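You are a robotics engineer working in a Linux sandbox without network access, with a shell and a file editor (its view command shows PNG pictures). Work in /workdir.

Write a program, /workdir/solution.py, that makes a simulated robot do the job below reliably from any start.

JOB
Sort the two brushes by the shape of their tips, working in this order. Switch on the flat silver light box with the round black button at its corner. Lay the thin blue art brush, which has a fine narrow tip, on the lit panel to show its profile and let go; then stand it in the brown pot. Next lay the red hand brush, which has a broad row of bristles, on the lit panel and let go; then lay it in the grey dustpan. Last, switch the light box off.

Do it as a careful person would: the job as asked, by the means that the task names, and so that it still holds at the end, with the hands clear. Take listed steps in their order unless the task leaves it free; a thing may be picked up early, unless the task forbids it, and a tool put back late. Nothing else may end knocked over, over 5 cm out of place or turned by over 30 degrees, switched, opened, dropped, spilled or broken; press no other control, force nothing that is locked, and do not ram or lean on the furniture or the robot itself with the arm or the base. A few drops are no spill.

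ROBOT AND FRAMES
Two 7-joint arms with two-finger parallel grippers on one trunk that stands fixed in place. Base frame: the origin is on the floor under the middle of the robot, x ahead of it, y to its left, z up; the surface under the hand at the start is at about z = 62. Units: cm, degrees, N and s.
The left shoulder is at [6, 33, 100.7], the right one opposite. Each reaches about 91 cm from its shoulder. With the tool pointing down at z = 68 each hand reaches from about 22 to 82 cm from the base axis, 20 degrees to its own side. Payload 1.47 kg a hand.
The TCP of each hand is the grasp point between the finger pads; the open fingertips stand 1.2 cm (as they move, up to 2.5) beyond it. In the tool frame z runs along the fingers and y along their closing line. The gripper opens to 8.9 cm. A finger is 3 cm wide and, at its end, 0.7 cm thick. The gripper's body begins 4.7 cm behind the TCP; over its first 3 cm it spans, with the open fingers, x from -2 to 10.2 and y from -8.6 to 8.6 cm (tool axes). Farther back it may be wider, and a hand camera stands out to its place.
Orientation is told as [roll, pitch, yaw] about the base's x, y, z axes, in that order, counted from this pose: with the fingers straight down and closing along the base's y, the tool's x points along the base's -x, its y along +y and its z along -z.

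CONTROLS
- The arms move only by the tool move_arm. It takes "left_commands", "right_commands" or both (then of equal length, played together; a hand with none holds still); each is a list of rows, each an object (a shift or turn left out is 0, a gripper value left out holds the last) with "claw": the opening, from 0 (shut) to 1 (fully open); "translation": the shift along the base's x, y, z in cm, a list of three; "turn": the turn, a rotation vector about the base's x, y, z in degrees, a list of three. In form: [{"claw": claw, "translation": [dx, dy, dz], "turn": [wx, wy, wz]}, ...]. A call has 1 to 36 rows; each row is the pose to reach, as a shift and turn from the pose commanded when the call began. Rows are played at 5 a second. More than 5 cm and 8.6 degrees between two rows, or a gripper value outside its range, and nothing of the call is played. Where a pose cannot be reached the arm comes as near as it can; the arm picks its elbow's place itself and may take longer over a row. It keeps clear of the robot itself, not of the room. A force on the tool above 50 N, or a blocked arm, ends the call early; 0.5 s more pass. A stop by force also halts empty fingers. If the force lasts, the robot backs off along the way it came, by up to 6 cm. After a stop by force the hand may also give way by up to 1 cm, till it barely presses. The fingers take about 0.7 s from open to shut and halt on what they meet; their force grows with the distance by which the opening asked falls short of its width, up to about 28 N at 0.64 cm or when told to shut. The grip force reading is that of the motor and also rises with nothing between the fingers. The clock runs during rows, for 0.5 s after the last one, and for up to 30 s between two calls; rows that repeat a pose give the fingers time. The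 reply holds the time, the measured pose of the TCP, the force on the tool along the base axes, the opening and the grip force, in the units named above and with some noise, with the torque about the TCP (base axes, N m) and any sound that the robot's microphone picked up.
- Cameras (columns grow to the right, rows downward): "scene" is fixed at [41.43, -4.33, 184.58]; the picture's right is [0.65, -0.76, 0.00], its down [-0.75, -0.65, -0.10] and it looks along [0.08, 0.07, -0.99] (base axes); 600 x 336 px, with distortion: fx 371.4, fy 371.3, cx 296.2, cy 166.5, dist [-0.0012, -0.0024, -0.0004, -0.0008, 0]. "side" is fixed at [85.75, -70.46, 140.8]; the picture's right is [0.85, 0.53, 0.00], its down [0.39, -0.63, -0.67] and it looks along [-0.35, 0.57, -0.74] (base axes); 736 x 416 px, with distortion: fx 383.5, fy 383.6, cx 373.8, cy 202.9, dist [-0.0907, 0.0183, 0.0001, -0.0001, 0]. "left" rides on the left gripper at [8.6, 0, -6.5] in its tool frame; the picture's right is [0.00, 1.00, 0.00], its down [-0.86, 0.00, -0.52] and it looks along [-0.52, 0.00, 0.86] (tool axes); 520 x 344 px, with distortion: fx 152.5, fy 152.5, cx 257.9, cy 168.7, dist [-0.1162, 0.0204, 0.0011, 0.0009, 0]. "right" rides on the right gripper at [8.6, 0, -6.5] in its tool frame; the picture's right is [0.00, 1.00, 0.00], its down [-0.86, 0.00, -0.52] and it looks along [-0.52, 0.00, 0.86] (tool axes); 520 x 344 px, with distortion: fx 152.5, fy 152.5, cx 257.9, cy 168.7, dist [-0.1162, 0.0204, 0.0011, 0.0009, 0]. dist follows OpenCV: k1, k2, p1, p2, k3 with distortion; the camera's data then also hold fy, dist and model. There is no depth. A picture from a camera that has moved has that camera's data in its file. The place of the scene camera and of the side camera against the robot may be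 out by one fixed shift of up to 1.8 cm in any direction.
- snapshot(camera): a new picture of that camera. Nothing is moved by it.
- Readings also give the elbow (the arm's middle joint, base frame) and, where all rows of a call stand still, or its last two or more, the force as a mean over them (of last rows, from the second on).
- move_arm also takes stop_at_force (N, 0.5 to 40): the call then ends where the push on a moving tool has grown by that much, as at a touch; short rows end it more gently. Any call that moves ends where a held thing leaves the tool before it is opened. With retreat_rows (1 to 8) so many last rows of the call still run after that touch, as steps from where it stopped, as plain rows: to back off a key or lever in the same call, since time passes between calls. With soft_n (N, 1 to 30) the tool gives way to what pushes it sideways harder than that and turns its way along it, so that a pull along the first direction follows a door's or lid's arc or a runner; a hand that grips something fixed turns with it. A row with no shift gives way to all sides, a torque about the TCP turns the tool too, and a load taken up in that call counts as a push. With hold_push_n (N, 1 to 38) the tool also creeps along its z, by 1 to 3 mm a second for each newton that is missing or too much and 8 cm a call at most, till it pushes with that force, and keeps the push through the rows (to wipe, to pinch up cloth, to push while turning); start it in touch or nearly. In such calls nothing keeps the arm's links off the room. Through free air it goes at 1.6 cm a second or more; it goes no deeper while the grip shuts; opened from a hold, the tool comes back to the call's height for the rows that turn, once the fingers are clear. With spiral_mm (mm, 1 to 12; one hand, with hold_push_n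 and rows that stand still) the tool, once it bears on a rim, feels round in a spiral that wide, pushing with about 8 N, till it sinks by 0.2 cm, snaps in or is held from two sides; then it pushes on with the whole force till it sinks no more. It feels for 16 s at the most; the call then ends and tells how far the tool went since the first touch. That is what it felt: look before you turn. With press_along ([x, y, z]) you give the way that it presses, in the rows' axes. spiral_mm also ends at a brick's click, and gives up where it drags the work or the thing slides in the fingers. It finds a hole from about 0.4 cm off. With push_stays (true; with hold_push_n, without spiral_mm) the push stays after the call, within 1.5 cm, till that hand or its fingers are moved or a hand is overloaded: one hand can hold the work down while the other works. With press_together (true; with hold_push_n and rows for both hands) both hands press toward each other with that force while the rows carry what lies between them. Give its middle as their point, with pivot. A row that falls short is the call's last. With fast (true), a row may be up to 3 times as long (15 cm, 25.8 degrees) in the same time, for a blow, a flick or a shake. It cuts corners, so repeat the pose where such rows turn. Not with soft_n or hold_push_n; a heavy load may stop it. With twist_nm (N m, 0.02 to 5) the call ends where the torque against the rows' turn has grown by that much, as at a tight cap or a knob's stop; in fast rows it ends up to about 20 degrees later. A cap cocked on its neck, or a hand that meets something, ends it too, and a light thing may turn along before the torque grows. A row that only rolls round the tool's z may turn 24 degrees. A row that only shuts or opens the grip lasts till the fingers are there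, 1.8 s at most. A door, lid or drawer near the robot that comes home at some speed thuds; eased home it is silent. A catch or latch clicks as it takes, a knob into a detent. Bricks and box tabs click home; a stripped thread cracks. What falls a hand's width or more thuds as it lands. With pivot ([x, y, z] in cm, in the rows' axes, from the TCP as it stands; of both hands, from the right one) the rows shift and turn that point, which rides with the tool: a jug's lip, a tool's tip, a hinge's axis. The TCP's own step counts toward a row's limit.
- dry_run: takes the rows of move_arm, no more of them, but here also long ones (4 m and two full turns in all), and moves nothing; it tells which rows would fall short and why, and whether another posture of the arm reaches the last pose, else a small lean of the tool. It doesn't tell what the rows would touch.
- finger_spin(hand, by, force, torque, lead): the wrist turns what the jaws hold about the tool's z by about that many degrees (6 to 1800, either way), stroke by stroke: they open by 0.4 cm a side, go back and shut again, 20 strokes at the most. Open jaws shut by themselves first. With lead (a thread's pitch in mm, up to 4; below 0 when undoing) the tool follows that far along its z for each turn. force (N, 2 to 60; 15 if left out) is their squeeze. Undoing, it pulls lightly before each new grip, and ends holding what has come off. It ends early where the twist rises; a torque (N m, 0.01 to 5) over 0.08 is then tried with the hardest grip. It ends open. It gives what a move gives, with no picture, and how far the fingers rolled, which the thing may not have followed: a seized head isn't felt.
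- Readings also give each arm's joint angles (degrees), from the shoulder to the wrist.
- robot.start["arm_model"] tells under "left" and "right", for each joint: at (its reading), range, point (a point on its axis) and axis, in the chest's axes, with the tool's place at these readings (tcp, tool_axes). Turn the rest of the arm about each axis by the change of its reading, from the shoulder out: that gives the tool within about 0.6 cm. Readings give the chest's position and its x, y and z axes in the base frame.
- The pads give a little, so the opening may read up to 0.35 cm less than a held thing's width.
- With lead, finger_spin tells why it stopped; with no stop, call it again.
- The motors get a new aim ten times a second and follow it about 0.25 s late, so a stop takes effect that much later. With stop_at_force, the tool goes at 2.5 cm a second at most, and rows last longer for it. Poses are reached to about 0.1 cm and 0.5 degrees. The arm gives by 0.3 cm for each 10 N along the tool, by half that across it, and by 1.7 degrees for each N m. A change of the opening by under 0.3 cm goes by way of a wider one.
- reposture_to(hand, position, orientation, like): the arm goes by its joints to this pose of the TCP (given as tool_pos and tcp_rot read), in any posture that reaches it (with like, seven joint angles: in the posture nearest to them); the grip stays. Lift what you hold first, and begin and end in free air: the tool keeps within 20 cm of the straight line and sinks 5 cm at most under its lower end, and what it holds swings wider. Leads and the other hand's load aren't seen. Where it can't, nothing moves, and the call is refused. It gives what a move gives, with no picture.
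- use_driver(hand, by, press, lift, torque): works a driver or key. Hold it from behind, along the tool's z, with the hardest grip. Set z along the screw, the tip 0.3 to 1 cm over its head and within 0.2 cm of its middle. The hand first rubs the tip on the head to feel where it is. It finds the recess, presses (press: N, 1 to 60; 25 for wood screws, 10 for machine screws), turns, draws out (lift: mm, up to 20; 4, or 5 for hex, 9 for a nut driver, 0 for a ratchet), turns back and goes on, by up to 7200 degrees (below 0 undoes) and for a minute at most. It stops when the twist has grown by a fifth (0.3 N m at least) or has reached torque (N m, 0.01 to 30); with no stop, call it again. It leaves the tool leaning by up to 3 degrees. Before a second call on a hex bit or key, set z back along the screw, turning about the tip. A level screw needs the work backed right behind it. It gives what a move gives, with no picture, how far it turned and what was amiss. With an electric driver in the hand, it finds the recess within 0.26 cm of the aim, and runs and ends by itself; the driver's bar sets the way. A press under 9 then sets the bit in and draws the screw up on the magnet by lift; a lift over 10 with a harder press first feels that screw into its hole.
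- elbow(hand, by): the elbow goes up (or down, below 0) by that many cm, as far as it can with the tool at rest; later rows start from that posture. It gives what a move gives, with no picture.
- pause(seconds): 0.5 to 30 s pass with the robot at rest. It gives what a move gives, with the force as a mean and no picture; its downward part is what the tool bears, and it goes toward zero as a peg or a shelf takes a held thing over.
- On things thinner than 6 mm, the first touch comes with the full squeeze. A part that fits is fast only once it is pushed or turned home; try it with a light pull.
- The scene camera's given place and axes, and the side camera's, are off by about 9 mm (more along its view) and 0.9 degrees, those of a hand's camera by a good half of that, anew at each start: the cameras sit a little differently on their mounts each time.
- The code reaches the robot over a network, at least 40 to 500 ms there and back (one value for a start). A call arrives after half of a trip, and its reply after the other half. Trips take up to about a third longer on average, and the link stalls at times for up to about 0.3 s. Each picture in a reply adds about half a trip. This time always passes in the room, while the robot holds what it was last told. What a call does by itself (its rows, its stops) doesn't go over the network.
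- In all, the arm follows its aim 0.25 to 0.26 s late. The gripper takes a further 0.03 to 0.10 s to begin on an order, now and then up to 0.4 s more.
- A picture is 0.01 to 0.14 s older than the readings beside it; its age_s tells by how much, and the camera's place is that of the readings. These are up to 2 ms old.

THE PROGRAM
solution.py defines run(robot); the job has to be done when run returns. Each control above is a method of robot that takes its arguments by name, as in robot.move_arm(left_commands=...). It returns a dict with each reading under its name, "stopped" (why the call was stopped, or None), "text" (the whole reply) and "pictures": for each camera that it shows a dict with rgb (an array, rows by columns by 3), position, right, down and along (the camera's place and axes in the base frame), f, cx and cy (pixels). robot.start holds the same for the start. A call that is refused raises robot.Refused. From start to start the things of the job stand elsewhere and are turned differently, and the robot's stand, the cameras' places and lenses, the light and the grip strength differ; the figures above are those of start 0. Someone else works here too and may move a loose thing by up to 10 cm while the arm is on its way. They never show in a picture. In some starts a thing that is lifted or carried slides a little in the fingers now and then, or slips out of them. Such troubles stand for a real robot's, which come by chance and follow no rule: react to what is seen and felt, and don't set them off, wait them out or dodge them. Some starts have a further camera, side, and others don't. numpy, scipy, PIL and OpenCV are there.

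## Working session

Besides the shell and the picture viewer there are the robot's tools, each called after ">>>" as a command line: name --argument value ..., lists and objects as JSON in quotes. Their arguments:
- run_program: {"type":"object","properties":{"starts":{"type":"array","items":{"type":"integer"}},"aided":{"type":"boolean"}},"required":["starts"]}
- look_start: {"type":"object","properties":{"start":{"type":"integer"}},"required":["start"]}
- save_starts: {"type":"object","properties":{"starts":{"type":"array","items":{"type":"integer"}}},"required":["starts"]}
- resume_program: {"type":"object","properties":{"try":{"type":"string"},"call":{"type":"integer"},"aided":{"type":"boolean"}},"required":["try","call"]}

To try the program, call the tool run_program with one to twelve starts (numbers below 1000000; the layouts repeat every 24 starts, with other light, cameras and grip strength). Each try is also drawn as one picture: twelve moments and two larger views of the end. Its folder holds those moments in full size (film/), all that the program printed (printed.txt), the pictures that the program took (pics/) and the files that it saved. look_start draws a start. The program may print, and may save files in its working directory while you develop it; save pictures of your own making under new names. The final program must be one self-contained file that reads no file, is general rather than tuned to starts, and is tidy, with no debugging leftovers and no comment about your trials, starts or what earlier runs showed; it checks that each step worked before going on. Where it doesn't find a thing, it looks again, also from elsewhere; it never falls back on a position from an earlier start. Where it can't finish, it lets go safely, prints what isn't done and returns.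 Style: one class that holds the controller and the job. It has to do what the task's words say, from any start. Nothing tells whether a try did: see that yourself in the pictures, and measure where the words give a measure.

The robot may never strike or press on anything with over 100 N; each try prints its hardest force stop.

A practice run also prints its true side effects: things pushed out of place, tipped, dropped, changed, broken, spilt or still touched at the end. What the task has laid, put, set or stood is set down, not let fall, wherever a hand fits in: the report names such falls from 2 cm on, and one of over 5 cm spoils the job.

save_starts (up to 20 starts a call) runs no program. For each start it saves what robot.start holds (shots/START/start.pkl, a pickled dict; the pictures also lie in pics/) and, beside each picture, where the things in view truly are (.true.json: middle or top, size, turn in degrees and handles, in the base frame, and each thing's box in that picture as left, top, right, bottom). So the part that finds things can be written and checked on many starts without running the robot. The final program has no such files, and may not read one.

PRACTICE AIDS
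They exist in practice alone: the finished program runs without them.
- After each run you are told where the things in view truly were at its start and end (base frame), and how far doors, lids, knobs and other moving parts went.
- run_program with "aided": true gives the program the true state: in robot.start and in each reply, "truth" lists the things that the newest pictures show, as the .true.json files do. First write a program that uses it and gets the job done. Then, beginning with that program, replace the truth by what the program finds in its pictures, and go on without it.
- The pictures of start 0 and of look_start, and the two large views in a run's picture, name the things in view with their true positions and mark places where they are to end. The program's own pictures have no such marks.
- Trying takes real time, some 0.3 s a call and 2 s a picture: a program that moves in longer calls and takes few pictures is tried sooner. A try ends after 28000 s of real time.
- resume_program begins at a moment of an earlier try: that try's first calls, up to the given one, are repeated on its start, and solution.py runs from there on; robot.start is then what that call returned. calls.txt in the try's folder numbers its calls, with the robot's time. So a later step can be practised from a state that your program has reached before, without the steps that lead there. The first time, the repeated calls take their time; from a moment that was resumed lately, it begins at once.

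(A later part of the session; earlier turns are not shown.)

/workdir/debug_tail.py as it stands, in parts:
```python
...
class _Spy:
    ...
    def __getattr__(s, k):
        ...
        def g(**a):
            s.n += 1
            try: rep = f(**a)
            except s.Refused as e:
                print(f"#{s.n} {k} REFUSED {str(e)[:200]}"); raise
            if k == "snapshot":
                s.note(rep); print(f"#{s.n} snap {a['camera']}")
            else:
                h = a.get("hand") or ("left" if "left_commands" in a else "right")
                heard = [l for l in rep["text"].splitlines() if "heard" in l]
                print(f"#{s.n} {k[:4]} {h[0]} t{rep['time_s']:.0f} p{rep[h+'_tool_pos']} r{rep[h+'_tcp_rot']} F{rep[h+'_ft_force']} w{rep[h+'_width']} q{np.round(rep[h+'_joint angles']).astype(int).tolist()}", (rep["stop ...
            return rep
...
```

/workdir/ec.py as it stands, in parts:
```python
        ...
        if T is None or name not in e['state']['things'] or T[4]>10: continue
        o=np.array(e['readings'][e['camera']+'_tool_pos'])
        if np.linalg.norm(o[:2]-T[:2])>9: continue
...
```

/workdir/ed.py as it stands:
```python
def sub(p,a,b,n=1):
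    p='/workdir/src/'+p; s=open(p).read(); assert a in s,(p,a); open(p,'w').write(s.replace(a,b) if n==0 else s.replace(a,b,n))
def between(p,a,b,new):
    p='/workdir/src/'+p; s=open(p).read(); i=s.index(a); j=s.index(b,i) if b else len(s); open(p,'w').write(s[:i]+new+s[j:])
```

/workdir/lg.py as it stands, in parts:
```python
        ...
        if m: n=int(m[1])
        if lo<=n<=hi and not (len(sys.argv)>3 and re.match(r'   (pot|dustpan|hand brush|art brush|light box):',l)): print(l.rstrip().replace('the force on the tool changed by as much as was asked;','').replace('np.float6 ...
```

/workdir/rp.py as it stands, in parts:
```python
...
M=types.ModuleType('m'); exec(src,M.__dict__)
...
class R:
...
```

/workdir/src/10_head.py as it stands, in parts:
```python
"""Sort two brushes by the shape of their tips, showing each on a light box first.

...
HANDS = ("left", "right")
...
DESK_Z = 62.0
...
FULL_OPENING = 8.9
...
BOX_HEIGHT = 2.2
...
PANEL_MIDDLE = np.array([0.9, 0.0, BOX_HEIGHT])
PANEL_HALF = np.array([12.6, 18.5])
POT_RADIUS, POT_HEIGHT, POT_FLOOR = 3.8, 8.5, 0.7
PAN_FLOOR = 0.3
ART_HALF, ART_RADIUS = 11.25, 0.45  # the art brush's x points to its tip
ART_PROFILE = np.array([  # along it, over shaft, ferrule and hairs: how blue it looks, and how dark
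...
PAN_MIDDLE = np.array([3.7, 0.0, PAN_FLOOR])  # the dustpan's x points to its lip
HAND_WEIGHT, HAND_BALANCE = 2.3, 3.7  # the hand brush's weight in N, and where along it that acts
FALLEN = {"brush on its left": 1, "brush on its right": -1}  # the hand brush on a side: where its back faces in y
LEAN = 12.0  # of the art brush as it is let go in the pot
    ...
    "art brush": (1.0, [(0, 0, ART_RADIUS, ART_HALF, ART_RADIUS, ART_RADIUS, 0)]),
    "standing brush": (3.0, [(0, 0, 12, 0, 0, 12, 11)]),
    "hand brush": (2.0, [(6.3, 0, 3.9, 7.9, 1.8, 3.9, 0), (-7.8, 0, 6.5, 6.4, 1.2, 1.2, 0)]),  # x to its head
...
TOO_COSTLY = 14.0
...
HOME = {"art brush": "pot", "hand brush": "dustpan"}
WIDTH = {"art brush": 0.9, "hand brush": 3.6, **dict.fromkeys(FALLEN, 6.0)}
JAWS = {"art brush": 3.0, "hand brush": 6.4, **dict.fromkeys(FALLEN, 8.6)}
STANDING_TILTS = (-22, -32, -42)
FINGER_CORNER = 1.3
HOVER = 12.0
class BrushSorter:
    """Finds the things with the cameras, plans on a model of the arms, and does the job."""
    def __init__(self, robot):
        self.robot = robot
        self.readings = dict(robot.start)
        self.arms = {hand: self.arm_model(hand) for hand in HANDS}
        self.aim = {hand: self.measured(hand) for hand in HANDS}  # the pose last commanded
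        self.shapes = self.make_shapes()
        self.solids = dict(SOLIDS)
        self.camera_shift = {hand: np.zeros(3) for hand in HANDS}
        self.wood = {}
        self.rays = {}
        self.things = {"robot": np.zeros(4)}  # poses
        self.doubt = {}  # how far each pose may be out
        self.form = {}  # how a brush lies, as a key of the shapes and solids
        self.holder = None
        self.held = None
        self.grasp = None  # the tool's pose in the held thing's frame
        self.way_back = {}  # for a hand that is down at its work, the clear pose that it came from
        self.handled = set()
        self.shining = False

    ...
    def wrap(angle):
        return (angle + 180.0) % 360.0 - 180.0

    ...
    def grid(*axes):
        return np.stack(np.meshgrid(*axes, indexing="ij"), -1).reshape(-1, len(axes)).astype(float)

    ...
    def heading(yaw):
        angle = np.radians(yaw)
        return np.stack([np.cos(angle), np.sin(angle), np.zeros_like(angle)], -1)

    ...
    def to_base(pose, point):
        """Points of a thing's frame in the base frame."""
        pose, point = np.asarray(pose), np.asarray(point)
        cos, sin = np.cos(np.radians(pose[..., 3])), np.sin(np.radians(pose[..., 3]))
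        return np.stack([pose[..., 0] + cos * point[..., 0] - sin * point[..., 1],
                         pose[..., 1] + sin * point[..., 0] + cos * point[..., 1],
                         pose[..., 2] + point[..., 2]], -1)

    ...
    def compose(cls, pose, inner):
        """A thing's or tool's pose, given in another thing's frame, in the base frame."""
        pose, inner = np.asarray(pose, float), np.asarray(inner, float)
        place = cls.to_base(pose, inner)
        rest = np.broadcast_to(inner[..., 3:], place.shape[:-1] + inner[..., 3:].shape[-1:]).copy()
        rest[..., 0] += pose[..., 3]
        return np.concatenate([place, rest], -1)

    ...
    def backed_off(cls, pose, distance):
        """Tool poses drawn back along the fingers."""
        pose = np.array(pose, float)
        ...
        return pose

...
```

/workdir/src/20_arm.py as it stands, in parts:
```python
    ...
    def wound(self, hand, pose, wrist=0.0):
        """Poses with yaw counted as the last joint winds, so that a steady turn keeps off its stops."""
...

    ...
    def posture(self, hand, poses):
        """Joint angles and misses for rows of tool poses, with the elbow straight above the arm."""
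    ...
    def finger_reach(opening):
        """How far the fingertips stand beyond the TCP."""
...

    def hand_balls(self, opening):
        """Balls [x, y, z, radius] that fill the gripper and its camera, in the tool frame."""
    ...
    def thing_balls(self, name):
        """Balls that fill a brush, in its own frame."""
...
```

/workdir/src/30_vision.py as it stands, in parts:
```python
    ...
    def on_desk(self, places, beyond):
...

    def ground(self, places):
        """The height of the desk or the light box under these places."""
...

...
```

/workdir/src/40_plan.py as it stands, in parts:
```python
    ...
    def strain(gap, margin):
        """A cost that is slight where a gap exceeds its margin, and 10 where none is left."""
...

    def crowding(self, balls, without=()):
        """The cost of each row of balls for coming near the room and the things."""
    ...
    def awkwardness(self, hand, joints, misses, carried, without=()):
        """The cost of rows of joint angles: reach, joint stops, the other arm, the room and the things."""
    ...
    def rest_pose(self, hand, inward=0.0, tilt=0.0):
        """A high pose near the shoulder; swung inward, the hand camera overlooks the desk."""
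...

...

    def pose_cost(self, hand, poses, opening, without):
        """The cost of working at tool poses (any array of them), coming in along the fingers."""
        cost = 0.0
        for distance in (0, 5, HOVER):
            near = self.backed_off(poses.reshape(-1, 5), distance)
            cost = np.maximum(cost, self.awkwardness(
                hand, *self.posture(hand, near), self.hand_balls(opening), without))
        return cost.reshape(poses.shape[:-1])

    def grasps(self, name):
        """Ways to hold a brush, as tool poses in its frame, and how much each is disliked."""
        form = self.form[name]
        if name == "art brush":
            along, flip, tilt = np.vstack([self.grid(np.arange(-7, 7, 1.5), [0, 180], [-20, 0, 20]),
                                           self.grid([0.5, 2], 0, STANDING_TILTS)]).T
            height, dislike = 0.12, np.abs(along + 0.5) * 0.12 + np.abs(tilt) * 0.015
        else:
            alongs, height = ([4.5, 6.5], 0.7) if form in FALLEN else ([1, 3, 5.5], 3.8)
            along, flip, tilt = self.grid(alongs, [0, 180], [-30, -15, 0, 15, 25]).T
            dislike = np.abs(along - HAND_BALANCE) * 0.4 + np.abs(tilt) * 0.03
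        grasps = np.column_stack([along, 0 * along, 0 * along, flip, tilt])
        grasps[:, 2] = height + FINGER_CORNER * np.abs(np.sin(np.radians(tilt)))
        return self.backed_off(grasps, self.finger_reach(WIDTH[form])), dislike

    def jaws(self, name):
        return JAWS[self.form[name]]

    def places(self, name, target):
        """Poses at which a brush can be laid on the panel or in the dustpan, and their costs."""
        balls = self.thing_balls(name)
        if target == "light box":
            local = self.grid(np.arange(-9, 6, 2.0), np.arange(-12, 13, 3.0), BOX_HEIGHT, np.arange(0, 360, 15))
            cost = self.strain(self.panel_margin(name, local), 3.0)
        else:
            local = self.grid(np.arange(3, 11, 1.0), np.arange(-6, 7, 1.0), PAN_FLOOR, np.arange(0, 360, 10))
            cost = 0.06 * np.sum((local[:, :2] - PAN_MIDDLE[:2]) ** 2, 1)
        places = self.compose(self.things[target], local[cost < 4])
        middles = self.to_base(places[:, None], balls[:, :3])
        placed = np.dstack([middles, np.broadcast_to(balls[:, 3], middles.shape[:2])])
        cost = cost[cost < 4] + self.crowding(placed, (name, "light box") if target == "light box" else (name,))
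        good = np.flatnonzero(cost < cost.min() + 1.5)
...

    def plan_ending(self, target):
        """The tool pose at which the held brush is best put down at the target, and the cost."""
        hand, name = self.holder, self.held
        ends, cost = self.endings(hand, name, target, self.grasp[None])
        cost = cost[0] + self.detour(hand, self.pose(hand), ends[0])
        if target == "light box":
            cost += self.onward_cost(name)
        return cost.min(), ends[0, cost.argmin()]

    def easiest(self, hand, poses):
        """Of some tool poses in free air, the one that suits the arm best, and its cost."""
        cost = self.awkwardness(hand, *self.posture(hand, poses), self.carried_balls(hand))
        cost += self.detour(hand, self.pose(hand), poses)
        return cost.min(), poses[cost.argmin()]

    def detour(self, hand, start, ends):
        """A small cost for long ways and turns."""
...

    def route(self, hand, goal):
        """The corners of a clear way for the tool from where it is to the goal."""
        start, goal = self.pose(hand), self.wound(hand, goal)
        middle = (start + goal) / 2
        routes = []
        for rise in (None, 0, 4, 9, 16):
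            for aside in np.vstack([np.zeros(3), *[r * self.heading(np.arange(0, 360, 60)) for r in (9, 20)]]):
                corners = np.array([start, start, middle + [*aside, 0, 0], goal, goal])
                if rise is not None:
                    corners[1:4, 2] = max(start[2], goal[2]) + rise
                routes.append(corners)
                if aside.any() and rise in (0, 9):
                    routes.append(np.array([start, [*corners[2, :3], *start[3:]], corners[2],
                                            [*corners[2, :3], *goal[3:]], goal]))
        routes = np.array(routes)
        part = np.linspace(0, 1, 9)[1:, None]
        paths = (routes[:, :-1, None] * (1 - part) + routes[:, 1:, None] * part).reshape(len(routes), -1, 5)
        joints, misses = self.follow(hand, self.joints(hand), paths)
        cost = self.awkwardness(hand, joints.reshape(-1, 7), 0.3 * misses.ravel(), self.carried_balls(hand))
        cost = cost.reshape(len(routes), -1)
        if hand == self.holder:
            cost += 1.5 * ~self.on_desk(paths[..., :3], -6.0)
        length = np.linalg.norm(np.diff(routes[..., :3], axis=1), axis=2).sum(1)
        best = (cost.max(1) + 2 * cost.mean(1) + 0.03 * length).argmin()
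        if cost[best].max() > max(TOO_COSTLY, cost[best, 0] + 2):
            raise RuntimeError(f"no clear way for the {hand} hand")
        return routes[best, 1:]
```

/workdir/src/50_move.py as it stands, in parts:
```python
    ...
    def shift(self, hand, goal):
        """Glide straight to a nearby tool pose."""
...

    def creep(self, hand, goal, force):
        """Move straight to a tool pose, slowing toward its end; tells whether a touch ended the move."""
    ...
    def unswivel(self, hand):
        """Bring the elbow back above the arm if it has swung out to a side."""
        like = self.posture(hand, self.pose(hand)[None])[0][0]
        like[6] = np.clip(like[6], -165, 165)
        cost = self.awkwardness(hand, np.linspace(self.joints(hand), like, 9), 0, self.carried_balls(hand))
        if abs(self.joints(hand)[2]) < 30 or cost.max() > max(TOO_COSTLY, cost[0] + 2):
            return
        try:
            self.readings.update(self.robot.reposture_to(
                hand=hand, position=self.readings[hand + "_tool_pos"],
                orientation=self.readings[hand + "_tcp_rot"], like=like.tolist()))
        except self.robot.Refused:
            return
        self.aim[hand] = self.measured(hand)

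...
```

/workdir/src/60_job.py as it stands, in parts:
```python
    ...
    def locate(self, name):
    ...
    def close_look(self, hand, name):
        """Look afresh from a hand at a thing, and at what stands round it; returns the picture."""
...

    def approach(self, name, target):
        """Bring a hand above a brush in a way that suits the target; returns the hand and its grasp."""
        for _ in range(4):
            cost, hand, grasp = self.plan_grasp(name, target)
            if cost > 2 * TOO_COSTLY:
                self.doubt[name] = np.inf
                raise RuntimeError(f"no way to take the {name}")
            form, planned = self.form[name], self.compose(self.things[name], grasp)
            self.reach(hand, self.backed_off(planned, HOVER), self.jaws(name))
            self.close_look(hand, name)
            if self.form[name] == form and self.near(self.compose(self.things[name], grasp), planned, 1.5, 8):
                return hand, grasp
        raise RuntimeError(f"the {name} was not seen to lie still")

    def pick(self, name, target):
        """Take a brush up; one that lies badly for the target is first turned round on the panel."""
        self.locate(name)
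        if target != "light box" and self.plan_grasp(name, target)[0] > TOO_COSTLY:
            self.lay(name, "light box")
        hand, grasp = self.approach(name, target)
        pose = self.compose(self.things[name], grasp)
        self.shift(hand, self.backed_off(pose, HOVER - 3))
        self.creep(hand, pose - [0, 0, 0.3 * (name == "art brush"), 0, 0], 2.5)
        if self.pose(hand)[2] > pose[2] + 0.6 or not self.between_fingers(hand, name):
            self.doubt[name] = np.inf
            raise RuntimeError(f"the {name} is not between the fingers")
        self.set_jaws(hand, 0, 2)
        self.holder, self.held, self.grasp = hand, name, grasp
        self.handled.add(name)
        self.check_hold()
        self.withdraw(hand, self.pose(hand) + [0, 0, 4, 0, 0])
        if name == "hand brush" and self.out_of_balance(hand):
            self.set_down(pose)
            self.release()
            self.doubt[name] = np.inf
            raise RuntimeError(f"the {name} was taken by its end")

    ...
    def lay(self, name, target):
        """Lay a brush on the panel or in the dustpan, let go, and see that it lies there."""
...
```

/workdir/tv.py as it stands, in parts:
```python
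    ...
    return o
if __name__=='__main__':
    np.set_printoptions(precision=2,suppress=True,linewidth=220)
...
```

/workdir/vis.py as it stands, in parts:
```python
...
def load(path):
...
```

```bash
cd /workdir && python3 - <<'E'
from ed import *
between('40_plan.py','    def pose_cost(','    def easiest(','''    def pose_cost(self, hand, poses, opening, without):
        """The cost of working at tool poses (any array of them), coming in along the fingers."""
        cost = 0.0
        for distance in (0, 5, HOVER):
            near = self.backed_off(poses.reshape(-1, 5), distance)
            cost = np.maximum(cost, self.awkwardness(
                hand, *self.posture(hand, near), self.hand_balls(opening), without))
        for dead_end in self.dead_ends[hand]:
            alike = np.abs(self.wrap(near[:, 3:] - dead_end[3:])).max(1) < 12
            cost += 10 * (alike & (np.linalg.norm(near[:, :3] - dead_end[:3], axis=1) < HOVER))
        return cost.reshape(poses.shape[:-1])

    def grasps(self, name):
        """Ways to hold a brush, as tool poses in its frame, and how much each is disliked."""
        form = self.form[name]
        if name == "art brush":
            along, flip, tilt = self.grid([-6.5, -3.5, -1, 0.5, 2, 5.5], [0, 180], [-48, -35, -22, 0, 20]).T
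            height, dislike = 0.12, np.abs(along + 0.5) * 0.12 + (tilt / 36) ** 2
        else:
            alongs, height = ([4.5, 6.5], 0.7) if form in FALLEN else ([1, 3, 5.5], 3.8)
            along, flip, tilt = self.grid(alongs, [0, 180], [-45, -30, -15, 0, 15, 25]).T
            dislike = np.abs(along - HAND_BALANCE) * 0.4 + np.abs(tilt) * 0.03
        grasps = np.column_stack([along, 0 * along, 0 * along, flip, tilt])
        grasps[:, 2] = height + FINGER_CORNER * np.abs(np.sin(np.radians(tilt)))
        return self.backed_off(grasps, self.finger_reach(WIDTH[form])), dislike

    def jaws(self, name):
        return JAWS[self.form[name]]

    def panel_margin(self, name, local):
        """How far a brush at these poses in the light box's frame lies inside the panel's edge."""
        balls = self.thing_balls(name)
        middles = self.to_base(local[..., None, :], balls[:, :3]) - PANEL_MIDDLE
        return (PANEL_HALF - np.abs(middles[..., :2]) - balls[:, 3:]).min((-1, -2))

    def places(self, name, target):
        """Poses at which a brush can be put down at the target, and their costs."""
        if target == "pot":
            places = self.compose(self.things[target], self.grid(0, 0, 0, np.arange(0, 360, 15)))
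            return places, np.zeros(len(places))
        if target == "light box":
            local = self.grid(np.arange(-9, 6, 2.0), np.arange(-12, 13, 3.0), BOX_HEIGHT, np.arange(0, 360, 15))
            cost = self.strain(self.panel_margin(name, local), 3.0)
        else:
            local = self.grid(np.arange(3, 11, 1.0), np.arange(-6, 7, 1.0), PAN_FLOOR, np.arange(0, 360, 10))
            cost = 0.06 * np.sum((local[:, :2] - PAN_MIDDLE[:2]) ** 2, 1)
        places, cost = self.compose(self.things[target], local[cost < 4]), cost[cost < 4]
        balls = self.thing_balls(name)
        middles = self.to_base(places[:, None], balls[:, :3])
        placed = np.dstack([middles, np.broadcast_to(balls[:, 3], middles.shape[:2])])
        cost += self.crowding(placed, self.touched(name, target))
        good = np.flatnonzero(cost < cost.min() + 1.5)
        good = good[np.argsort(np.linalg.norm(places[good, :2], axis=1))[:200]]
        if target == "light box":
            cost[good] += self.onward_cost(name, places[good])
        good = good[np.argsort(cost[good], kind="stable")[:70]]
        return places[good], cost[good]

    @staticmethod
    def touched(name, support):
        """What the fingers may come right up to, at work on a brush that lies on this support."""
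        return (name, support) if support == "light box" else (name,)

    def endings(self, hand, name, target, grasps, places):
        """Tool poses [grasp, place] that put a brush down at these places of the target, and their costs."""
        jaws, touched = self.jaws(name), self.touched(name, target)
        if target != "pot":
            poses = self.compose(places, grasps[:, None])
            return poses, self.pose_cost(hand, poses, jaws, touched)
        cos, sin = np.cos(np.radians(LEAN)), np.sin(np.radians(LEAN))
        along, _, above, flip, tilt = (grasps + [ART_HALF, 0, -ART_RADIUS, 0, 0]).T
        upright = np.column_stack([0.4 + along * sin - above * cos, 0 * along,
                                   POT_FLOOR + along * cos + above * sin, flip, tilt + 90 - LEAN])
        poses = self.compose(places, upright[:, None])
        fit = (flip == 0) & (tilt < -20) & (np.abs(along - 13.5) < 2)
        cost = np.full(poses.shape[:2], 99.0)
        if fit.any():
            cost[fit] = np.maximum(*[self.pose_cost(hand, poses[fit] + [0, 0, rise, 0, 0], jaws, touched)
                                     for rise in (0, POT_HEIGHT + 2)])
        return poses, cost

    def onward_cost(self, name, places):
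        """For places on the panel, the least cost of taking a brush from there to where it belongs."""
        grasps, dislike = self.grasps(name)
        homes, fitting = self.places(name, HOME[name])
        best = np.full(len(places), TOO_COSTLY)
        for hand in HANDS:
            ending = dislike + (fitting + self.endings(hand, name, HOME[name], grasps, homes)[1]).min(1)
            fit = np.argsort(ending)[:min(12, (ending < TOO_COSTLY).sum())]
            if len(fit):
                taking = self.endings(hand, name, "light box", grasps[fit], places)[1]
                best = np.minimum(best, (ending[fit, None] + taking).min(0))
        return best

    def plan_grasp(self, name, target):
        """The cost, hand and grasp that best take a brush from where it lies to the target."""
        grasps, dislike = self.grasps(name)
        thing = self.things[name]
        touched = self.touched(name, "light box" if thing[2] > DESK_Z + 1 else "desk")
        places, fitting = self.places(name, target)
        plans = [(np.inf, None, None)]
        for hand in HANDS:
            poses = self.wound(hand, self.compose(thing, grasps))
            taking = dislike + self.pose_cost(hand, poses, self.jaws(name), touched)
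            fit = taking < 2 * TOO_COSTLY
            if fit.any():
                ends, cost = self.endings(hand, name, target, grasps[fit], places)
                cost = taking[fit] + (cost + fitting + self.detour(hand, poses[fit, None], ends)).min(1)
                plans.append((cost.min(), hand, grasps[fit][cost.argmin()]))
        return min(plans, key=lambda plan: plan[0])

    def plan_ending(self, target):
        """The cost and the tool pose at which the held brush is best put down at the target."""
        hand, name = self.holder, self.held
        places, fitting = self.places(name, target)
        ends, cost = self.endings(hand, name, target, self.grasp[None], places)
        cost = cost[0] + fitting + self.detour(hand, self.pose(hand), ends[0])
        return cost.min(), ends[0, cost.argmin()]

''')
sub('40_plan.py','''            raise RuntimeError(f"no clear way''','''            self.dead_ends[hand].append(goal)
            raise RuntimeError(f"no clear way''')
sub('10_head.py','''        self.handled = set()''','''        self.dead_ends = {hand: [] for hand in HANDS}  # tool poses to which no way was found
        self.handled = set()''')
sub('10_head.py','STANDING_TILTS = (-22, -32, -42)\n','')
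sub('60_job.py','''        if target != "light box" and self.plan_grasp(name, target)[0] > TOO_COSTLY:
            self.lay(name, "light box")
''','''        if target != "light box" and self.lies_badly(name):
            self.lay(name, "light box")
''')
sub('40_plan.py','''    def plan_ending(''','''    def lies_badly(self, name):
        """Whether a brush had better be laid anew on the panel before it is taken to where it belongs."""
        cost = self.plan_grasp(name, HOME[name])[0]
        return cost > TOO_COSTLY / 2 and cost > self.plan_grasp(name, "light box")[0] + 2

    def plan_ending(''')
sub('60_job.py','''        for _ in range(4):
            cost, hand, grasp = self.plan_grasp(name, target)''','''        for slack in (1.5, 2.0, 3.0, 3.0):
            cost, hand, grasp = self.plan_grasp(name, target)''')
sub('60_job.py','planned, 1.5, 8):','planned, slack, 8):')
E
cat > tp.py <<'E'
# offline planning test on recorded layouts: tp.py [-m N] layouts...
import sys,time,pickle,copy,numpy as np
from rp import M,R
L=pickle.load(open('layouts.pkl','rb'))
def put(B,h,pose):
    pose=B.wound(h,pose); q=B.posture(h,pose[None])[0][0]
    B.readings[h+'_joint angles']=q; B.readings[h+'_tool_pos']=pose[:3]; B.readings[h+'_tcp_rot']=[0,-pose[4],pose[3]]
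def setup(s):
    things,st=L[s]; B=M.BrushSorter(R(st)); B.things.update(copy.deepcopy(things)); B.solids['lamp']=(5.0,[(0,0,1,0,0,9,8)])
    B.things['light box']=B.things['light box']+0
    for n in ('art brush','hand brush'): B.form[n]=n
    for h in M.HANDS: put(B,h,B.rest_pose(h))
    return B
def step(B,name,target,out):
    for attempt in range(6):
        try:
            if not B.held:
                if target!='light box' and B.lies_badly(name):
                    out.append('relay'); 
                    if not step(B,name,'light box',out): return False
                c,h,g=B.plan_grasp(name,target)
                if c>2*M.TOO_COSTLY: out.append(f'NOWAY {c:.0f}'); return False
                pk=B.compose(B.things[name],g); B.readings[h+'_width']=B.jaws(name)
                B.route(h,B.backed_off(pk,12)); put(B,h,pk+[0,0,4,0,0]); B.holder,B.held,B.grasp=h,name,g; B.readings[h+'_width']=M.WIDTH[B.form[name]]
            c2,e=B.plan_ending(target); B.route(h,e+[0,0,11 if target=='pot' else 8,0,0])
        except RuntimeError as x: out.append('noroute'+'H'*bool(B.held)); continue
        new=np.array([0,0,0,e[3]-g[3]]); new[:3]=e[:3]-B.to_base(new,g[:3])
        out.append(f'{h[0]} {c:.1f} a{g[0]:.0f}t{g[4]:.0f}'+(f' @{new[0]:.0f},{new[1]:.0f},{new[3]%360:.0f}' if target=='light box' else ''))
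        B.things[name]=new; B.holder=B.held=None
        if target=='pot': B.things[name]=B.things['pot']; B.form[name]='standing brush'
        put(B,h,B.rest_pose(h)); return True
    out.append('FAIL'); return False
def jolt(B,name,rng):
    for _ in range(200):
        p=B.things[name]+[*(rng.uniform(5,10)*B.heading(rng.uniform(0,360)))[:2],0,rng.uniform(-35,35)]
        if name in ('pot','dustpan'): pts=B.to_base(p,np.array([[0,0,0]] if name=='pot' else [[-17,0,0],[17,12,0],[17,-12,0],[-4,12,0],[-4,-12,0],[6,12,0]])); balls=np.column_stack([pts+[0,0,1],np.full(len(pts),4 if name=='pot' else 0.5)])
        else: balls=B.thing_balls(name); balls[:,:3]=B.to_base(p,balls[:,:3])
        if not B.on_desk(balls[:,:3],0).all(): continue
        on=p[2]>63
        if on and (B.ground(balls[:,:3])<63).any(): continue
        if B.crowding(balls[None],(name,'light box') if on else (name,))[0]<4: B.things[name]=p; return p
STEPS=(('art brush','light box'),('art brush','pot'),('hand brush','light box'),('hand brush','dustpan'))
if __name__=='__main__':
  a=sys.argv[1:]; n=0
  if a[0]=='-m': n=int(a[1]); a=a[2:]
  for s in map(int,a):
   for k in range(n or 1):
    rng=np.random.default_rng(s*100+k); B=setup(s); t=time.time(); out=[]
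    for name,target in STEPS:
        if n:
            who=name if target=='light box' or rng.random()<0.7 else target
            p=jolt(B,who,rng); out.append(f'[{who[:3]} {p[0]:.0f},{p[1]:.0f},{p[3]%360:.0f}]' if p is not None else '[]')
        if not step(B,name,target,out): break
        out.append('|')
    print(s,' '.join(out),'  %.0fs'%(time.time()-t),flush=True)
E
export OMP_NUM_THREADS=1 OPENBLAS_NUM_THREADS=1; (python3 tp.py $(seq 0 11) > /tmp/o1 2>&1 & python3 tp.py $(seq 12 23) > /tmp/o2 2>&1; wait); cat /tmp/o1 /tmp/o2
```

```text
0 l 2.9 a-1t0 @67,7,120 | l 2.7 a1t-22 | l 3.6 a3t0 @63,10,270 | r 3.6 a4t-15 |   7s
1 l 3.1 a1t20 @73,5,134 | l 2.3 a3t-22 | l 4.3 a3t0 @65,11,269 | r 3.9 a4t15 |   7s
2 l 3.8 a1t-22 @70,-6,119 | l 2.5 a1t-22 | r 3.6 a3t0 @66,1,269 | r 3.2 a3t0 |   6s
3 l 5.2 a-6t0 @64,13,270 | l 2.8 a1t-22 | l 3.8 a3t0 @66,10,270 | r 3.7 a4t15 |   7s
4 l 4.1 a3t20 @75,1,120 | l 2.0 a3t-22 | l 7.5 a2t15 @71,4,270 | r 4.5 a4t25 |   7s
5 l 1.8 a-1t0 @64,13,270 | l 2.6 a1t-22 | l 4.7 a3t0 @64,10,90 | r 4.5 a2t25 |   8s
6 r 5.7 a-4t-22 @70,-3,89 | l 3.4 a1t-22 | r 4.7 a4t15 @70,-0,269 | r 3.6 a4t-15 |   6s
7 l 3.6 a0t0 @65,4,270 | r 3.7 a1t-22 | l 4.8 a3t0 @67,7,270 | r 4.4 a4t15 |   7s
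8 l 3.9 a3t20 @75,5,120 | l 1.9 a1t-22 | r 9.7 a7t-30 @79,13,225 | l 6.0 a7t-30 |   7s
9 l 3.2 a1t20 @73,4,135 | l 2.1 a3t-22 | l 5.0 a3t0 @65,10,270 | r 4.8 a4t-15 |   7s
10 l 2.3 a-1t0 @64,13,270 | l 3.3 a1t-22 | l 4.0 a3t0 @64,10,270 | r 3.6 a4t15 |   7s
11 l 8.8 a3t-22 @70,6,120 | l 2.4 a1t-22 | l 3.8 a3t0 @66,9,270 | r 3.8 a4t15 |   6s
12 r 4.8 a-6t0 @65,-3,270 | r 2.2 a1t-22 | r 3.5 a3t0 @67,-0,270 | r 3.3 a3t0 |   6s
13 r 2.5 a-0t20 @61,9,270 | l 3.3 a1t-22 | r 3.3 a3t0 @63,6,270 | r 3.1 a3t0 |   8s
14 r 2.2 a-0t-22 @68,3,225 | l 2.7 a3t-22 | r 3.6 a3t0 @62,-0,90 | r 3.3 a3t0 |   8s
15 r 2.1 a-1t0 @50,-43,225 | r 2.6 a1t-22 | r 4.5 a2t15 @50,-43,225 | r 3.1 a3t0 |   7s
16 r 2.6 a-0t-22 @68,5,225 | l 2.8 a3t-22 | r 3.1 a3t0 @62,-1,270 | r 2.9 a3t0 |   8s
17 r 1.8 a0t0 @66,-5,271 | r 2.7 a1t-22 | r 3.4 a3t0 @68,-2,271 | r 3.0 a3t0 |   8s
18 l 3.8 a6t20 @74,-4,121 | l 2.2 a3t-22 | r 4.8 a4t15 @70,-1,271 | r 3.7 a4t15 |   6s
19 r 6.1 a-6t20 @63,8,269 | l 3.4 a1t-22 | l 3.9 a3t0 @65,5,269 | r 3.3 a3t0 |   7s
20 r 3.2 a-0t20 @67,4,240 | l 3.1 a1t-22 | r 3.2 a3t0 @65,1,270 | r 3.2 a3t0 |   7s
21 r 2.3 a-0t20 @61,9,269 | l 2.8 a1t-22 | r 3.2 a3t0 @62,6,269 | r 3.3 a3t0 |   7s
22 l 4.5 a6t-22 @78,-2,134 | l 2.6 a3t-35 | r 16.9 a4t-30 @78,1,239 | r 5.3 a4t-30 |   7s
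23 l 2.5 a2t0 @64,12,271 | l 3.1 a1t-22 | l 4.2 a3t0 @67,9,271 | r 4.1 a4t-15 |   6s
```

```bash
cd /workdir && cat > /tmp/a.py <<'E'
import pickle,glob,numpy as np
L={}
for f in sorted(glob.glob('runs/*/record.pkl')):
    s=int(f.split('start')[1].split('/')[0]); r=pickle.load(open(f,'rb'))
    for e in r['log']:
        t=e['state']['things']
        if all(k in t for k in ('lamp','pot','dustpan','art brush','hand brush')) and e['call']>14: L[s%24]=(t,r['start']); break
pickle.dump(L,open('layouts.pkl','wb'))
E
python3 /tmp/a.py; grep plan_ runs/016_start22/printed.txt runs/014_start8/printed.txt | sed 's/np.float64//' | cut -c1-200; export OMP_NUM_THREADS=1 OPENBLAS_NUM_THREADS=1; python3 tp.py 2 8 22 11
```

```text
runs/016_start22/printed.txt:   plan_grasp ['art brush', 'light box'] -> ((3.209138140632083), 'left', array([  1.3,  -0. ,   2.9, 180. ,  20. ]))  (1.5s)
runs/016_start22/printed.txt:   plan_ending ['light box'] -> ((2.780440683024074), array([ 72.7,   0.4,  67.1, 299.7,  20. ]))  (0.7s)
runs/016_start22/printed.txt:   plan_grasp ['art brush', 'pot'] -> ((1.868278742538124), 'left', array([  2.9,   0. ,   2.9,   0. , -22. ]))  (0.2s)
runs/016_start22/printed.txt:   plan_grasp ['art brush', 'pot'] -> ((1.868278742538124), 'left', array([  2.9,   0. ,   2.9,   0. , -22. ]))  (0.2s)
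runs/016_start22/printed.txt:   plan_ending ['pot'] -> ((1.059299674259125), array([52.4, 38.4, 77.1, 90. , 56. ]))  (0.0s)
runs/016_start22/printed.txt:   plan_grasp ['hand brush', 'light box'] -> ((9.901752163410581), 'left', array([1. , 0. , 6.2, 0. , 0. ]))  (1.6s)
runs/016_start22/printed.txt:   plan_ending ['light box'] -> ((7.9334262776210505), array([70. ,  5.4, 70.4, 89.3,  0. ]))  (1.2s)
runs/016_start22/printed.txt:   plan_grasp ['hand brush', 'dustpan'] -> ((6.31021192538916), 'right', array([ -0.2,   0. ,   6.6, 180. , -30. ]))  (0.8s)
runs/016_start22/printed.txt:   plan_grasp ['hand brush', 'dustpan'] -> ((6.31021192538916), 'right', array([ -0.2,   0. ,   6.6, 180. , -30. ]))  (0.8s)
runs/016_start22/printed.txt:   plan_ending ['dustpan'] -> ((3.3631854318173886), array([ 76.2, -29.8,  68.9, 477.4, -30. ]))  (0.1s)
runs/014_start8/printed.txt:   plan_grasp ['art brush', 'light box'] -> ((3.673353569010678), 'left', array([  1.3,  -0. ,   2.9, 180. ,  20. ]))   (1.4s)
runs/014_start8/printed.txt:   plan_ending ['light box'] -> ((3.214597444199118), array([ 73.3,   4.4,  67.1, 299.9,  20. ]))   (0.7s)
runs/014_start8/printed.txt:   plan_grasp ['art brush', 'pot'] -> ((1.7582430904079507), 'left', array([  1.4,   0. ,   2.9,   0. , -22. ]))   (0.2s)
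runs/014_start8/printed.txt:   plan_grasp ['art brush', 'pot'] -> ((1.7582430904079507), 'left', array([  1.4,   0. ,   2.9,   0. , -22. ]))   (0.2s)
runs/014_start8/printed.txt:   plan_ending ['pot'] -> ((1.1507591050409427), array([59.7, 36.2, 75.6, 75. , 56. ]))   (0.0s)
runs/014_start8/printed.txt:   plan_grasp ['hand brush', 'light box'] -> ((8.268414434253156), 'left', array([  3.6,  -0. ,   6.5, 180. ,  15. ]))   (1.7s)
runs/014_start8/printed.txt:   plan_ending ['light box'] -> ((7.330000321410562), array([ 75.4,  12.6,  70.7, 404.9,  15. ]))   (1.2s)
runs/014_start8/printed.txt:   plan_grasp ['hand brush', 'dustpan'] -> ((5.504931766144715), 'left', array([  4.2,   0. ,   6.6,   0. , -30. ]))   (0.9s)
runs/014_start8/printed.txt:   plan_grasp ['hand brush', 'dustpan'] -> ((5.504931766144715), 'left', array([  4.2,   0. ,   6.6,   0. , -30. ]))   (0.9s)
runs/014_start8/printed.txt:   plan_ending ['dustpan'] -> ((4.426958267721115), array([ 60.1, -24.3,  68.9, 496. , -30. ]))   (0.1s)
2 l 5.4 a6t-22 @76,-6,135 | l 3.2 a3t-35 | r 4.6 a4t15 @70,-0,270 | r 3.7 a4t-15 |   6s
8 l 3.6 a1t20 @74,6,120 | l 1.8 a1t-22 | r 8.8 a7t-30 @78,12,225 | r 5.9 a7t-30 |   7s
22 l 3.2 a1t-22 @73,-1,120 | l 1.9 a3t-22 | r 9.1 a1t-45 @69,5,90 | r 5.6 a1t-45 |   7s
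11 l 4.6 a6t0 @65,7,90 | l 2.4 a1t-22 | l 4.0 a3t0 @65,10,270 | r 3.7 a4t15 |   6s
```

```bash
cd /workdir && sed -i 's/\[-45, -30, -15, 0, 15, 25\]/[-42, -30, -15, 0, 15, 25]/' src/40_plan.py; export OMP_NUM_THREADS=1 OPENBLAS_NUM_THREADS=1; (python3 tp.py -m 4 $(seq 0 11) > /tmp/o1 2>&1 & python3 tp.py -m 4 $(seq 12 23) > /tmp/o2 2>&1; wait); cat /tmp/o1 /tmp/o2 | wc -l; cat /tmp/o1 /tmp/o2 | grep -E 'relay|NOWAY|FAIL|noroute|Error| [1-9][0-9]\.[0-9] '
```

```text
96
0 [art 46,34,49] l 3.0 a-1t0 @61,10,270 | [art 68,5,277] relay l 2.1 a-1t0 @61,7,270 l 3.4 a1t-22 | [han 41,-2,248] l 3.8 a3t0 @63,10,270 | [dus 62,-26,357] r 3.5 a4t-15 |   10s
1 [art 45,30,77] l 3.1 a-0t-22 @73,5,134 | [art 75,13,102] NOWAY inf   2s
2 [art 46,17,74] l 5.1 a6t-22 @76,-6,135 | [art 82,-4,125] NOWAY inf   3s
2 [art 45,22,93] l 5.2 a6t-22 @76,-6,135 | [art 70,-4,139] l 2.5 a3t-22 | [han 52,-13,271] r 4.6 a4t-15 @70,-0,270 | [han 76,-3,281] NOWAY inf   6s
3 [art 43,20,253] l 2.6 a-4t0 @65,13,270 | [pot 52,37,332] l 2.6 a1t-22 | [han 51,3,276] l 4.1 a3t0 @67,10,270 | [han 74,9,281] relay l 8.7 a2t-15 @67,10,270 r 3.9 a4t15 |   10s
4 [art 53,24,289] l 4.0 a3t-22 @78,5,135 | [art 85,12,102] NOWAY inf   2s
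4 [art 52,18,299] l 5.1 a0t0 @68,2,90 | [art 77,4,66] relay r 4.3 a-7t-22 @70,2,90 l 3.0 a1t-22 | [han 45,5,274] l 6.2 a2t15 @70,5,270 | [dus 61,-30,356] r 4.2 a4t-30 |   8s
5 [art 45,13,310] l 1.8 a-1t0 @64,13,270 | [art 69,20,286] relay l 3.3 a6t0 @64,13,270 l 2.6 a1t-22 | [han 50,-18,100] l 4.7 a3t0 @64,10,90 | [han 62,0,65] r 3.2 a3t0 |   10s
7 [art 47,30,50] l 4.2 a-4t0 @65,2,269 | [pot 48,42,331] relay r 2.3 a1t20 @67,8,254 l 3.1 a1t-22 | [han 41,-9,271] l 4.6 a3t0 @67,5,269 | [han 75,6,283] NOWAY inf   9s
7 [art 46,29,54] l 3.9 a-1t0 @65,2,269 | [pot 49,42,346] relay r 2.4 a1t20 @67,8,254 l 3.1 a1t-22 | [han 47,-9,258] l 4.5 a3t0 @67,5,269 | [dus 81,-32,21] r 6.4 a7t-42 |   10s
9 [art 41,13,90] l 3.7 a6t20 @73,4,135 | [art 75,10,105] relay l 12.5 a-3t20 @73,7,135 l 2.1 a1t-22 | [han 53,10,263] l 5.0 a3t0 @65,10,270 | [han 69,17,292] relay l 7.1 a6t0 @65,10,270 r 4.8 a4t-15 |   11s
9 [art 43,0,78] NOWAY inf   0s
9 [art 43,11,85] l 8.8 a7t-48 @69,4,120 | [pot 58,55,31] l 3.1 a3t-22 | [han 47,-4,246] l 5.2 a3t0 @65,10,270 | [han 70,12,272] relay l 5.3 a3t0 @67,10,270 r 5.1 a4t25 |   10s
9 [art 40,0,88] NOWAY inf   0s
10 [art 48,30,251] l 2.3 a0t0 @67,13,255 | [pot 47,52,19] l 3.0 a1t-22 | [han 52,-1,239] l 4.1 a3t0 @65,10,270 | [han 71,8,290] relay l 4.5 a2t-15 @65,10,270 r 3.5 a4t15 |   10s
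10 [art 45,33,297] l 2.6 a-1t0 @65,13,270 | [art 67,8,245] l 3.2 a1t-22 | [han 46,8,288] l 4.0 a3t0 @65,10,270 | [han 69,12,276] relay l 3.9 a3t0 @67,10,270 r 3.9 a4t15 |   10s
11 [art 53,21,91] l 12.3 a6t-22 @73,7,135 | [art 77,11,146] l 2.7 a3t-22 | [han 45,8,239] l 4.2 a3t0 @65,10,270 | [han 71,6,263] r 4.2 a4t-30 |   7s
12 [art 44,11,282] r 4.7 a-0t-22 @66,0,269 | [art 72,-3,275] r 3.5 a3t-22 | [han 49,-12,254] r 3.7 a3t0 @66,0,269 | [han 70,3,287] relay l 11.3 a1t0 @66,0,269 r 3.2 a3t0 |   10s
12 [art 45,-1,237] l 27.9 a7t-48 @74,3,209 | [art 68,11,219] r 1.8 a3t-22 | [han 46,-13,274] r 3.7 a3t0 @66,0,269 | [han 67,-7,259] r 2.9 a3t0 |   6s
12 [art 49,8,299] r 4.2 a-4t0 @66,-3,269 | [art 73,-1,273] relay r 5.4 a7t-35 @68,0,269 r 2.2 a1t-22 | [han 53,-2,242] r 3.8 a3t0 @66,0,269 | [dus 64,-35,356] r 3.0 a3t0 |   9s
13 [art 42,30,299] l 2.8 a-0t20 @60,8,271 | [art 54,7,278] l 3.6 a1t-22 | [han 41,-0,274] r 3.1 a3t0 @62,5,271 | [han 66,9,299] relay l 5.8 a6t0 @62,5,271 r 2.9 a3t0 |   11s
13 [art 39,22,293] r 2.8 a2t0 @60,8,271 | [art 70,8,262] relay r 2.7 a6t20 @64,8,256 l 3.2 a1t-22 | [han 44,6,258] r 3.1 a3t0 @62,5,271 | [han 57,7,293] r 3.1 a3t0 |   10s
16 [art 35,18,272] r 3.0 a2t0 @66,2,241 | [pot 57,36,338] relay r 4.8 a-0t-22 @68,5,226 l 5.4 a2t-48 | [han 38,1,285] r 3.1 a3t0 @62,-1,271 | [han 68,-3,273] r 3.1 a3t0 |   10s
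18 [art 51,12,61] l 4.0 a3t20 @74,-3,120 | [pot 53,33,356] l 2.1 a3t-22 | [han 56,-6,246] r 4.9 a4t15 @70,0,270 | [han 78,4,274] NOWAY inf   7s
18 [art 52,9,61] l 4.1 a3t20 @74,-3,120 | [art 78,0,106] NOWAY inf   3s
18 [art 48,11,96] l 3.5 a3t20 @74,-3,120 | [art 81,-9,142] relay l 4.1 a7t-35 @78,-6,135 l 2.9 a3t-35 | [han 53,1,289] r 4.8 a4t15 @70,0,270 | [dus 76,-36,1] r 5.9 a7t-30 |   9s
19 [art 40,-0,261] l 15.7 a7t-35 @73,8,225 | [pot 45,49,354] l 3.3 a3t-22 | [han 44,7,250] l 4.2 a3t0 @65,5,270 | [dus 72,-33,172] r 3.2 a3t0 |   6s
20 [art 47,18,273] r 4.2 a0t0 @69,-6,120 | [art 78,-6,111] NOWAY inf   3s
20 [art 52,12,281] r 6.5 a-4t0 @69,-6,120 | [art 74,1,108] NOWAY inf   2s
21 [art 44,17,254] NOWAY 41   0s
21 [art 43,27,243] l 4.3 a-6t0 @58,5,270 | [art 55,-3,277] relay r 1.8 a2t0 @60,8,270 l 2.9 a1t-22 | [han 41,17,257] l 3.3 a3t0 @62,5,270 | [han 59,11,299] r 3.4 a3t0 |   10s
21 [art 38,14,266] r 2.7 a0t0 @60,8,270 | [art 59,-1,293] relay r 1.6 a0t0 @60,8,270 l 2.9 a1t-22 | [han 47,7,248] r 3.3 a3t0 @62,5,270 | [dus 57,-33,176] r 3.0 a3t0 |   11s
21 [art 42,24,305] l 3.4 a-4t0 @60,5,270 | [art 68,6,246] l 3.4 a1t-22 | [han 37,9,254] r 3.3 a3t0 @62,5,270 | [han 65,10,295] relay l 4.1 a6t0 @62,5,270 r 3.2 a3t0 |   10s
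22 [art 50,17,99] l 3.1 a1t-22 @73,-1,120 | [art 71,4,154] l 1.9 a3t-22 | [han 46,-16,259] l 8.0 a3t0 @69,5,90 | [han 76,10,82] NOWAY inf   7s
23 [art 45,20,245] l 3.8 a-4t0 @63,10,270 | [art 72,11,251] l 6.0 a1t-22 | [han 47,-4,250] l 4.5 a3t0 @65,10,270 | [han 74,6,296] relay l 8.8 a4t-30 @67,10,75 r 5.5 a2t-30 |   9s
23 [art 48,18,265] l 3.8 a-4t0 @63,10,270 | [pot 51,46,26] l 3.1 a1t-22 | [han 52,-1,265] l 4.4 a3t0 @65,10,270 | [han 71,11,280] relay l 6.8 a3t0 @65,10,270 r 3.9 a4t-15 |   9s
23 [art 47,31,268] l 2.6 a2t0 @67,10,255 | [art 75,12,276] NOWAY inf   2s
```

```bash
cd /workdir && python3 - <<'E'
from ed import *
between('40_plan.py','    def jaws(','    def panel_margin(','''    def jaws(self, name, skew=0):
        return min(JAWS[self.form[name]] + 0.06 * abs(skew), FULL_OPENING)

    def taking_pose(self, name, grasp, skew):
        """The tool pose for a grasp. Fingers set askew turn the brush into line as they shut."""
        reach = self.finger_reach(WIDTH[self.form[name]])
        tips = self.backed_off(grasp, -reach) + [0, 0, 0, skew, 0]
        return self.compose(self.things[name], self.backed_off(tips, reach))

''')
between('40_plan.py','    def plan_grasp(','    def lies_badly(','''    def plan_grasp(self, name, target):
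        """The cost, hand, grasp and skew that best take a brush from where it lies to the target."""
        grasps, dislike = self.grasps(name)
        touched = self.touched(name, "light box" if self.things[name][2] > DESK_Z + 1 else "desk")
        places, fitting = self.places(name, target)
        skews = SKEWS.get(self.form[name], [0])
        plans = [(np.inf, None, None, 0)]
        for hand in HANDS:
            poses = self.wound(hand, [self.taking_pose(name, grasps, skew) for skew in skews])
            taking = dislike + [self.pose_cost(hand, row, self.jaws(name, skew), touched) + 2.5 * abs(skew) ** 0.2
                                for row, skew in zip(poses, skews)]
            fit = np.flatnonzero(taking.min(0) < 2 * TOO_COSTLY)
            if len(fit):
                way = taking[:, fit].argmin(0)
                ends, cost = self.endings(hand, name, target, grasps[fit], places)
                cost = taking[way, fit] + (cost + fitting + self.detour(hand, poses[way, fit, None], ends)).min(1)
                plans.append((cost.min(), hand, grasps[fit[cost.argmin()]], skews[way[cost.argmin()]]))
        return min(plans, key=lambda plan: plan[0])

''')
sub('10_head.py','FINGER_CORNER =','SKEWS = {"art brush": (0, -25, 25, -45, 45), "hand brush": (0, -15, 15, -30, 30)}\nFINGER_CORNER =')
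between('60_job.py','    def approach(','        if self.pose(hand)[2] > pose[2] + 0.6','''    def approach(self, name, target):
        """Bring a hand above a brush in a way that suits the target; returns the hand, its grasp and its skew."""
        for slack in (1.5, 2.0, 3.0, 3.0):
            cost, hand, grasp, skew = self.plan_grasp(name, target)
            if cost > 2 * TOO_COSTLY:
                self.doubt[name] = np.inf
                raise RuntimeError(f"no way to take the {name}")
            form, planned = self.form[name], self.taking_pose(name, grasp, skew)
            self.reach(hand, self.backed_off(planned, HOVER), self.jaws(name, skew))
            self.close_look(hand, name)
            if self.form[name] == form and self.near(self.taking_pose(name, grasp, skew), planned, slack, 8):
                return hand, grasp, skew
        raise RuntimeError(f"the {name} was not seen to lie still")

    def pick(self, name, target):
        """Take a brush up; one that lies badly for the target is first turned round on the panel."""
        self.locate(name)
        if target != "light box" and self.lies_badly(name):
            self.lay(name, "light box")
        hand, grasp, skew = self.approach(name, target)
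        pose = self.taking_pose(name, grasp, skew)
        self.shift(hand, self.backed_off(pose, HOVER - 3))
        self.creep(hand, pose - [0, 0, 0.3 * (name == "art brush" and not skew), 0, 0], 2.5)
''')
E
sed -i 's/c,h,g=B.plan_grasp/c,h,g,k=B.plan_grasp/; s/pk=B.compose(B.things\[name\],g)/pk=B.taking_pose(name,g,k)/; s/t{g\[4\]:.0f}'"'"'+/t{g[4]:.0f}'"'"'+(f'"'"'SKEW{k}'"'"' if k else "")+/' tp.py
export OMP_NUM_THREADS=1 OPENBLAS_NUM_THREADS=1; (python3 tp.py -m 4 $(seq 0 11) > /tmp/o1 2>&1 & python3 tp.py -m 4 $(seq 12 23) > /tmp/o2 2>&1; wait); cat /tmp/o1 /tmp/o2 | wc -l; cat /tmp/o1 /tmp/o2 | grep -E 'SKEW|NOWAY|FAIL|noroute|Error| [1-9][0-9]\.[0-9] '
```

```text
96
1 [art 45,30,77] l 3.1 a-0t-22 @73,5,134 | [art 75,13,102] l 9.9 a2t-35SKEW45 | [han 50,9,241] l 4.4 a3t0 @65,11,269 | [han 61,8,257] r 3.0 a3t0 |   11s
2 [art 46,17,74] l 5.1 a6t-22 @76,-6,135 | [art 82,-4,125] l 11.1 a3t-35SKEW25 | [han 51,-0,238] r 4.8 a4t-15 @70,-0,270 | [dus 59,-36,2] r 3.5 a4t-15 |   10s
2 [art 45,22,93] l 5.2 a6t-22 @76,-6,135 | [art 70,-4,139] l 2.5 a3t-22 | [han 52,-13,271] r 4.6 a4t-15 @70,-0,270 | [han 76,-3,281] r 9.6 a4t-30SKEW-30 |   9s
3 [art 43,20,253] l 2.6 a-4t0 @65,13,270 | [pot 52,37,332] l 2.6 a1t-22 | [han 51,3,276] l 4.1 a3t0 @67,10,270 | [han 74,9,281] r 10.6 a5t-42SKEW-30 |   11s
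4 [art 53,24,289] l 4.0 a3t-22 @78,5,135 | [art 85,12,102] l 12.1 a2t-48SKEW45 | [han 55,3,264] l 6.0 a2t15 @70,5,270 | [dus 61,-33,8] r 4.2 a4t-30 |   10s
7 [art 47,30,50] l 4.2 a-4t0 @65,2,269 | [pot 48,42,331] relay r 2.3 a1t20 @67,8,254 l 3.1 a1t-22 | [han 41,-9,271] l 4.6 a3t0 @67,5,269 | [han 75,6,283] r 11.6 a5t-42SKEW-30 |   15s
9 [art 41,13,90] l 3.7 a6t20 @73,4,135 | [art 75,10,105] l 7.7 a1t-22SKEW45 | [han 53,10,263] l 5.0 a3t0 @65,10,270 | [han 69,17,292] relay l 7.1 a6t0 @65,10,270 r 4.8 a4t-15 |   16s
9 [art 43,0,78] r 14.2 a-8t-35SKEW-45 @65,7,90 | [art 60,4,74] l 1.9 a1t-22 | [han 49,10,273] l 4.9 a3t0 @65,10,270 | [han 65,19,238] r 5.1 a4t25 |   9s
9 [art 40,0,88] r 10.4 a7t-35SKEW45 @73,13,225 | [art 75,19,257] l 7.9 a2t-35SKEW-25 | [han 49,11,271] l 4.9 a3t0 @65,10,270 | [dus 81,-25,186] r 4.7 a4t-15 |   11s
11 [art 53,21,91] l 12.3 a6t-22 @73,7,135 | [art 77,11,146] l 2.7 a3t-22 | [han 45,8,239] l 4.2 a3t0 @65,10,270 | [han 71,6,263] r 4.2 a4t-30 |   9s
12 [art 44,11,282] r 4.7 a-0t-22 @66,0,269 | [art 72,-3,275] r 3.5 a3t-22 | [han 49,-12,254] r 3.7 a3t0 @66,0,269 | [han 70,3,287] r 8.9 a4t-15SKEW-30 |   10s
12 [art 45,-1,237] l 14.2 a7t-48SKEW-45 @74,3,209 | [art 68,11,219] r 1.8 a3t-22 | [han 46,-13,274] r 3.7 a3t0 @66,0,269 | [han 67,-7,259] r 2.9 a3t0 |   8s
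12 [art 49,8,299] r 4.2 a-4t0 @66,-3,269 | [art 73,-1,273] r 7.2 a3t-22SKEW-25 | [han 53,-2,242] r 3.8 a3t0 @66,0,269 | [dus 64,-35,356] r 3.0 a3t0 |   11s
18 [art 51,12,61] l 4.0 a3t20 @74,-3,120 | [pot 53,33,356] l 2.1 a3t-22 | [han 56,-6,246] r 4.9 a4t15 @70,0,270 | [han 78,4,274] r 10.9 a5t-42SKEW-30 |   11s
18 [art 52,9,61] l 4.1 a3t20 @74,-3,120 | [art 78,0,106] l 8.0 a2t-35SKEW45 | [han 54,-16,262] r 4.9 a4t15 @70,0,270 | [han 70,5,278] r 6.9 a7t-30 |   10s
19 [art 40,-0,261] l 9.2 a6t20SKEW-45 @73,8,225 | [pot 45,49,354] l 3.3 a3t-22 | [han 44,7,250] l 4.2 a3t0 @65,5,270 | [dus 72,-33,172] r 3.2 a3t0 |   10s
20 [art 47,18,273] r 4.2 a0t0 @69,-6,120 | [art 78,-6,111] l 9.0 a2t-35SKEW25 | [han 47,-10,264] r 3.4 a3t0 @67,-0,270 | [han 61,-5,258] r 2.9 a3t0 |   11s
20 [art 52,12,281] r 6.5 a-4t0 @69,-6,120 | [art 74,1,108] l 9.7 a2t-48SKEW45 | [han 53,-8,231] r 3.5 a3t0 @67,-0,270 | [han 72,6,241] r 3.9 a4t-15 |   10s
21 [art 44,17,254] l 24.2 a7t-48SKEW-45 @68,8,225 | [art 65,11,212] l 2.5 a3t-22 | [han 47,17,264] r 3.3 a3t0 @62,5,270 | [han 62,-1,241] r 3.2 a3t0 |   8s
22 [art 50,17,99] l 3.1 a1t-22 @73,-1,120 | [art 71,4,154] l 1.9 a3t-22 | [han 46,-16,259] l 8.0 a3t0 @69,5,90 | [han 76,10,82] r 11.9 a-1t-42SKEW-30 |   11s
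23 [art 47,31,268] l 2.6 a2t0 @67,10,255 | [art 75,12,276] l 9.9 a0t-35SKEW-45 | [han 42,6,258] l 4.4 a3t0 @65,10,270 | [dus 65,-25,354] r 3.6 a4t-15 |   10s
```

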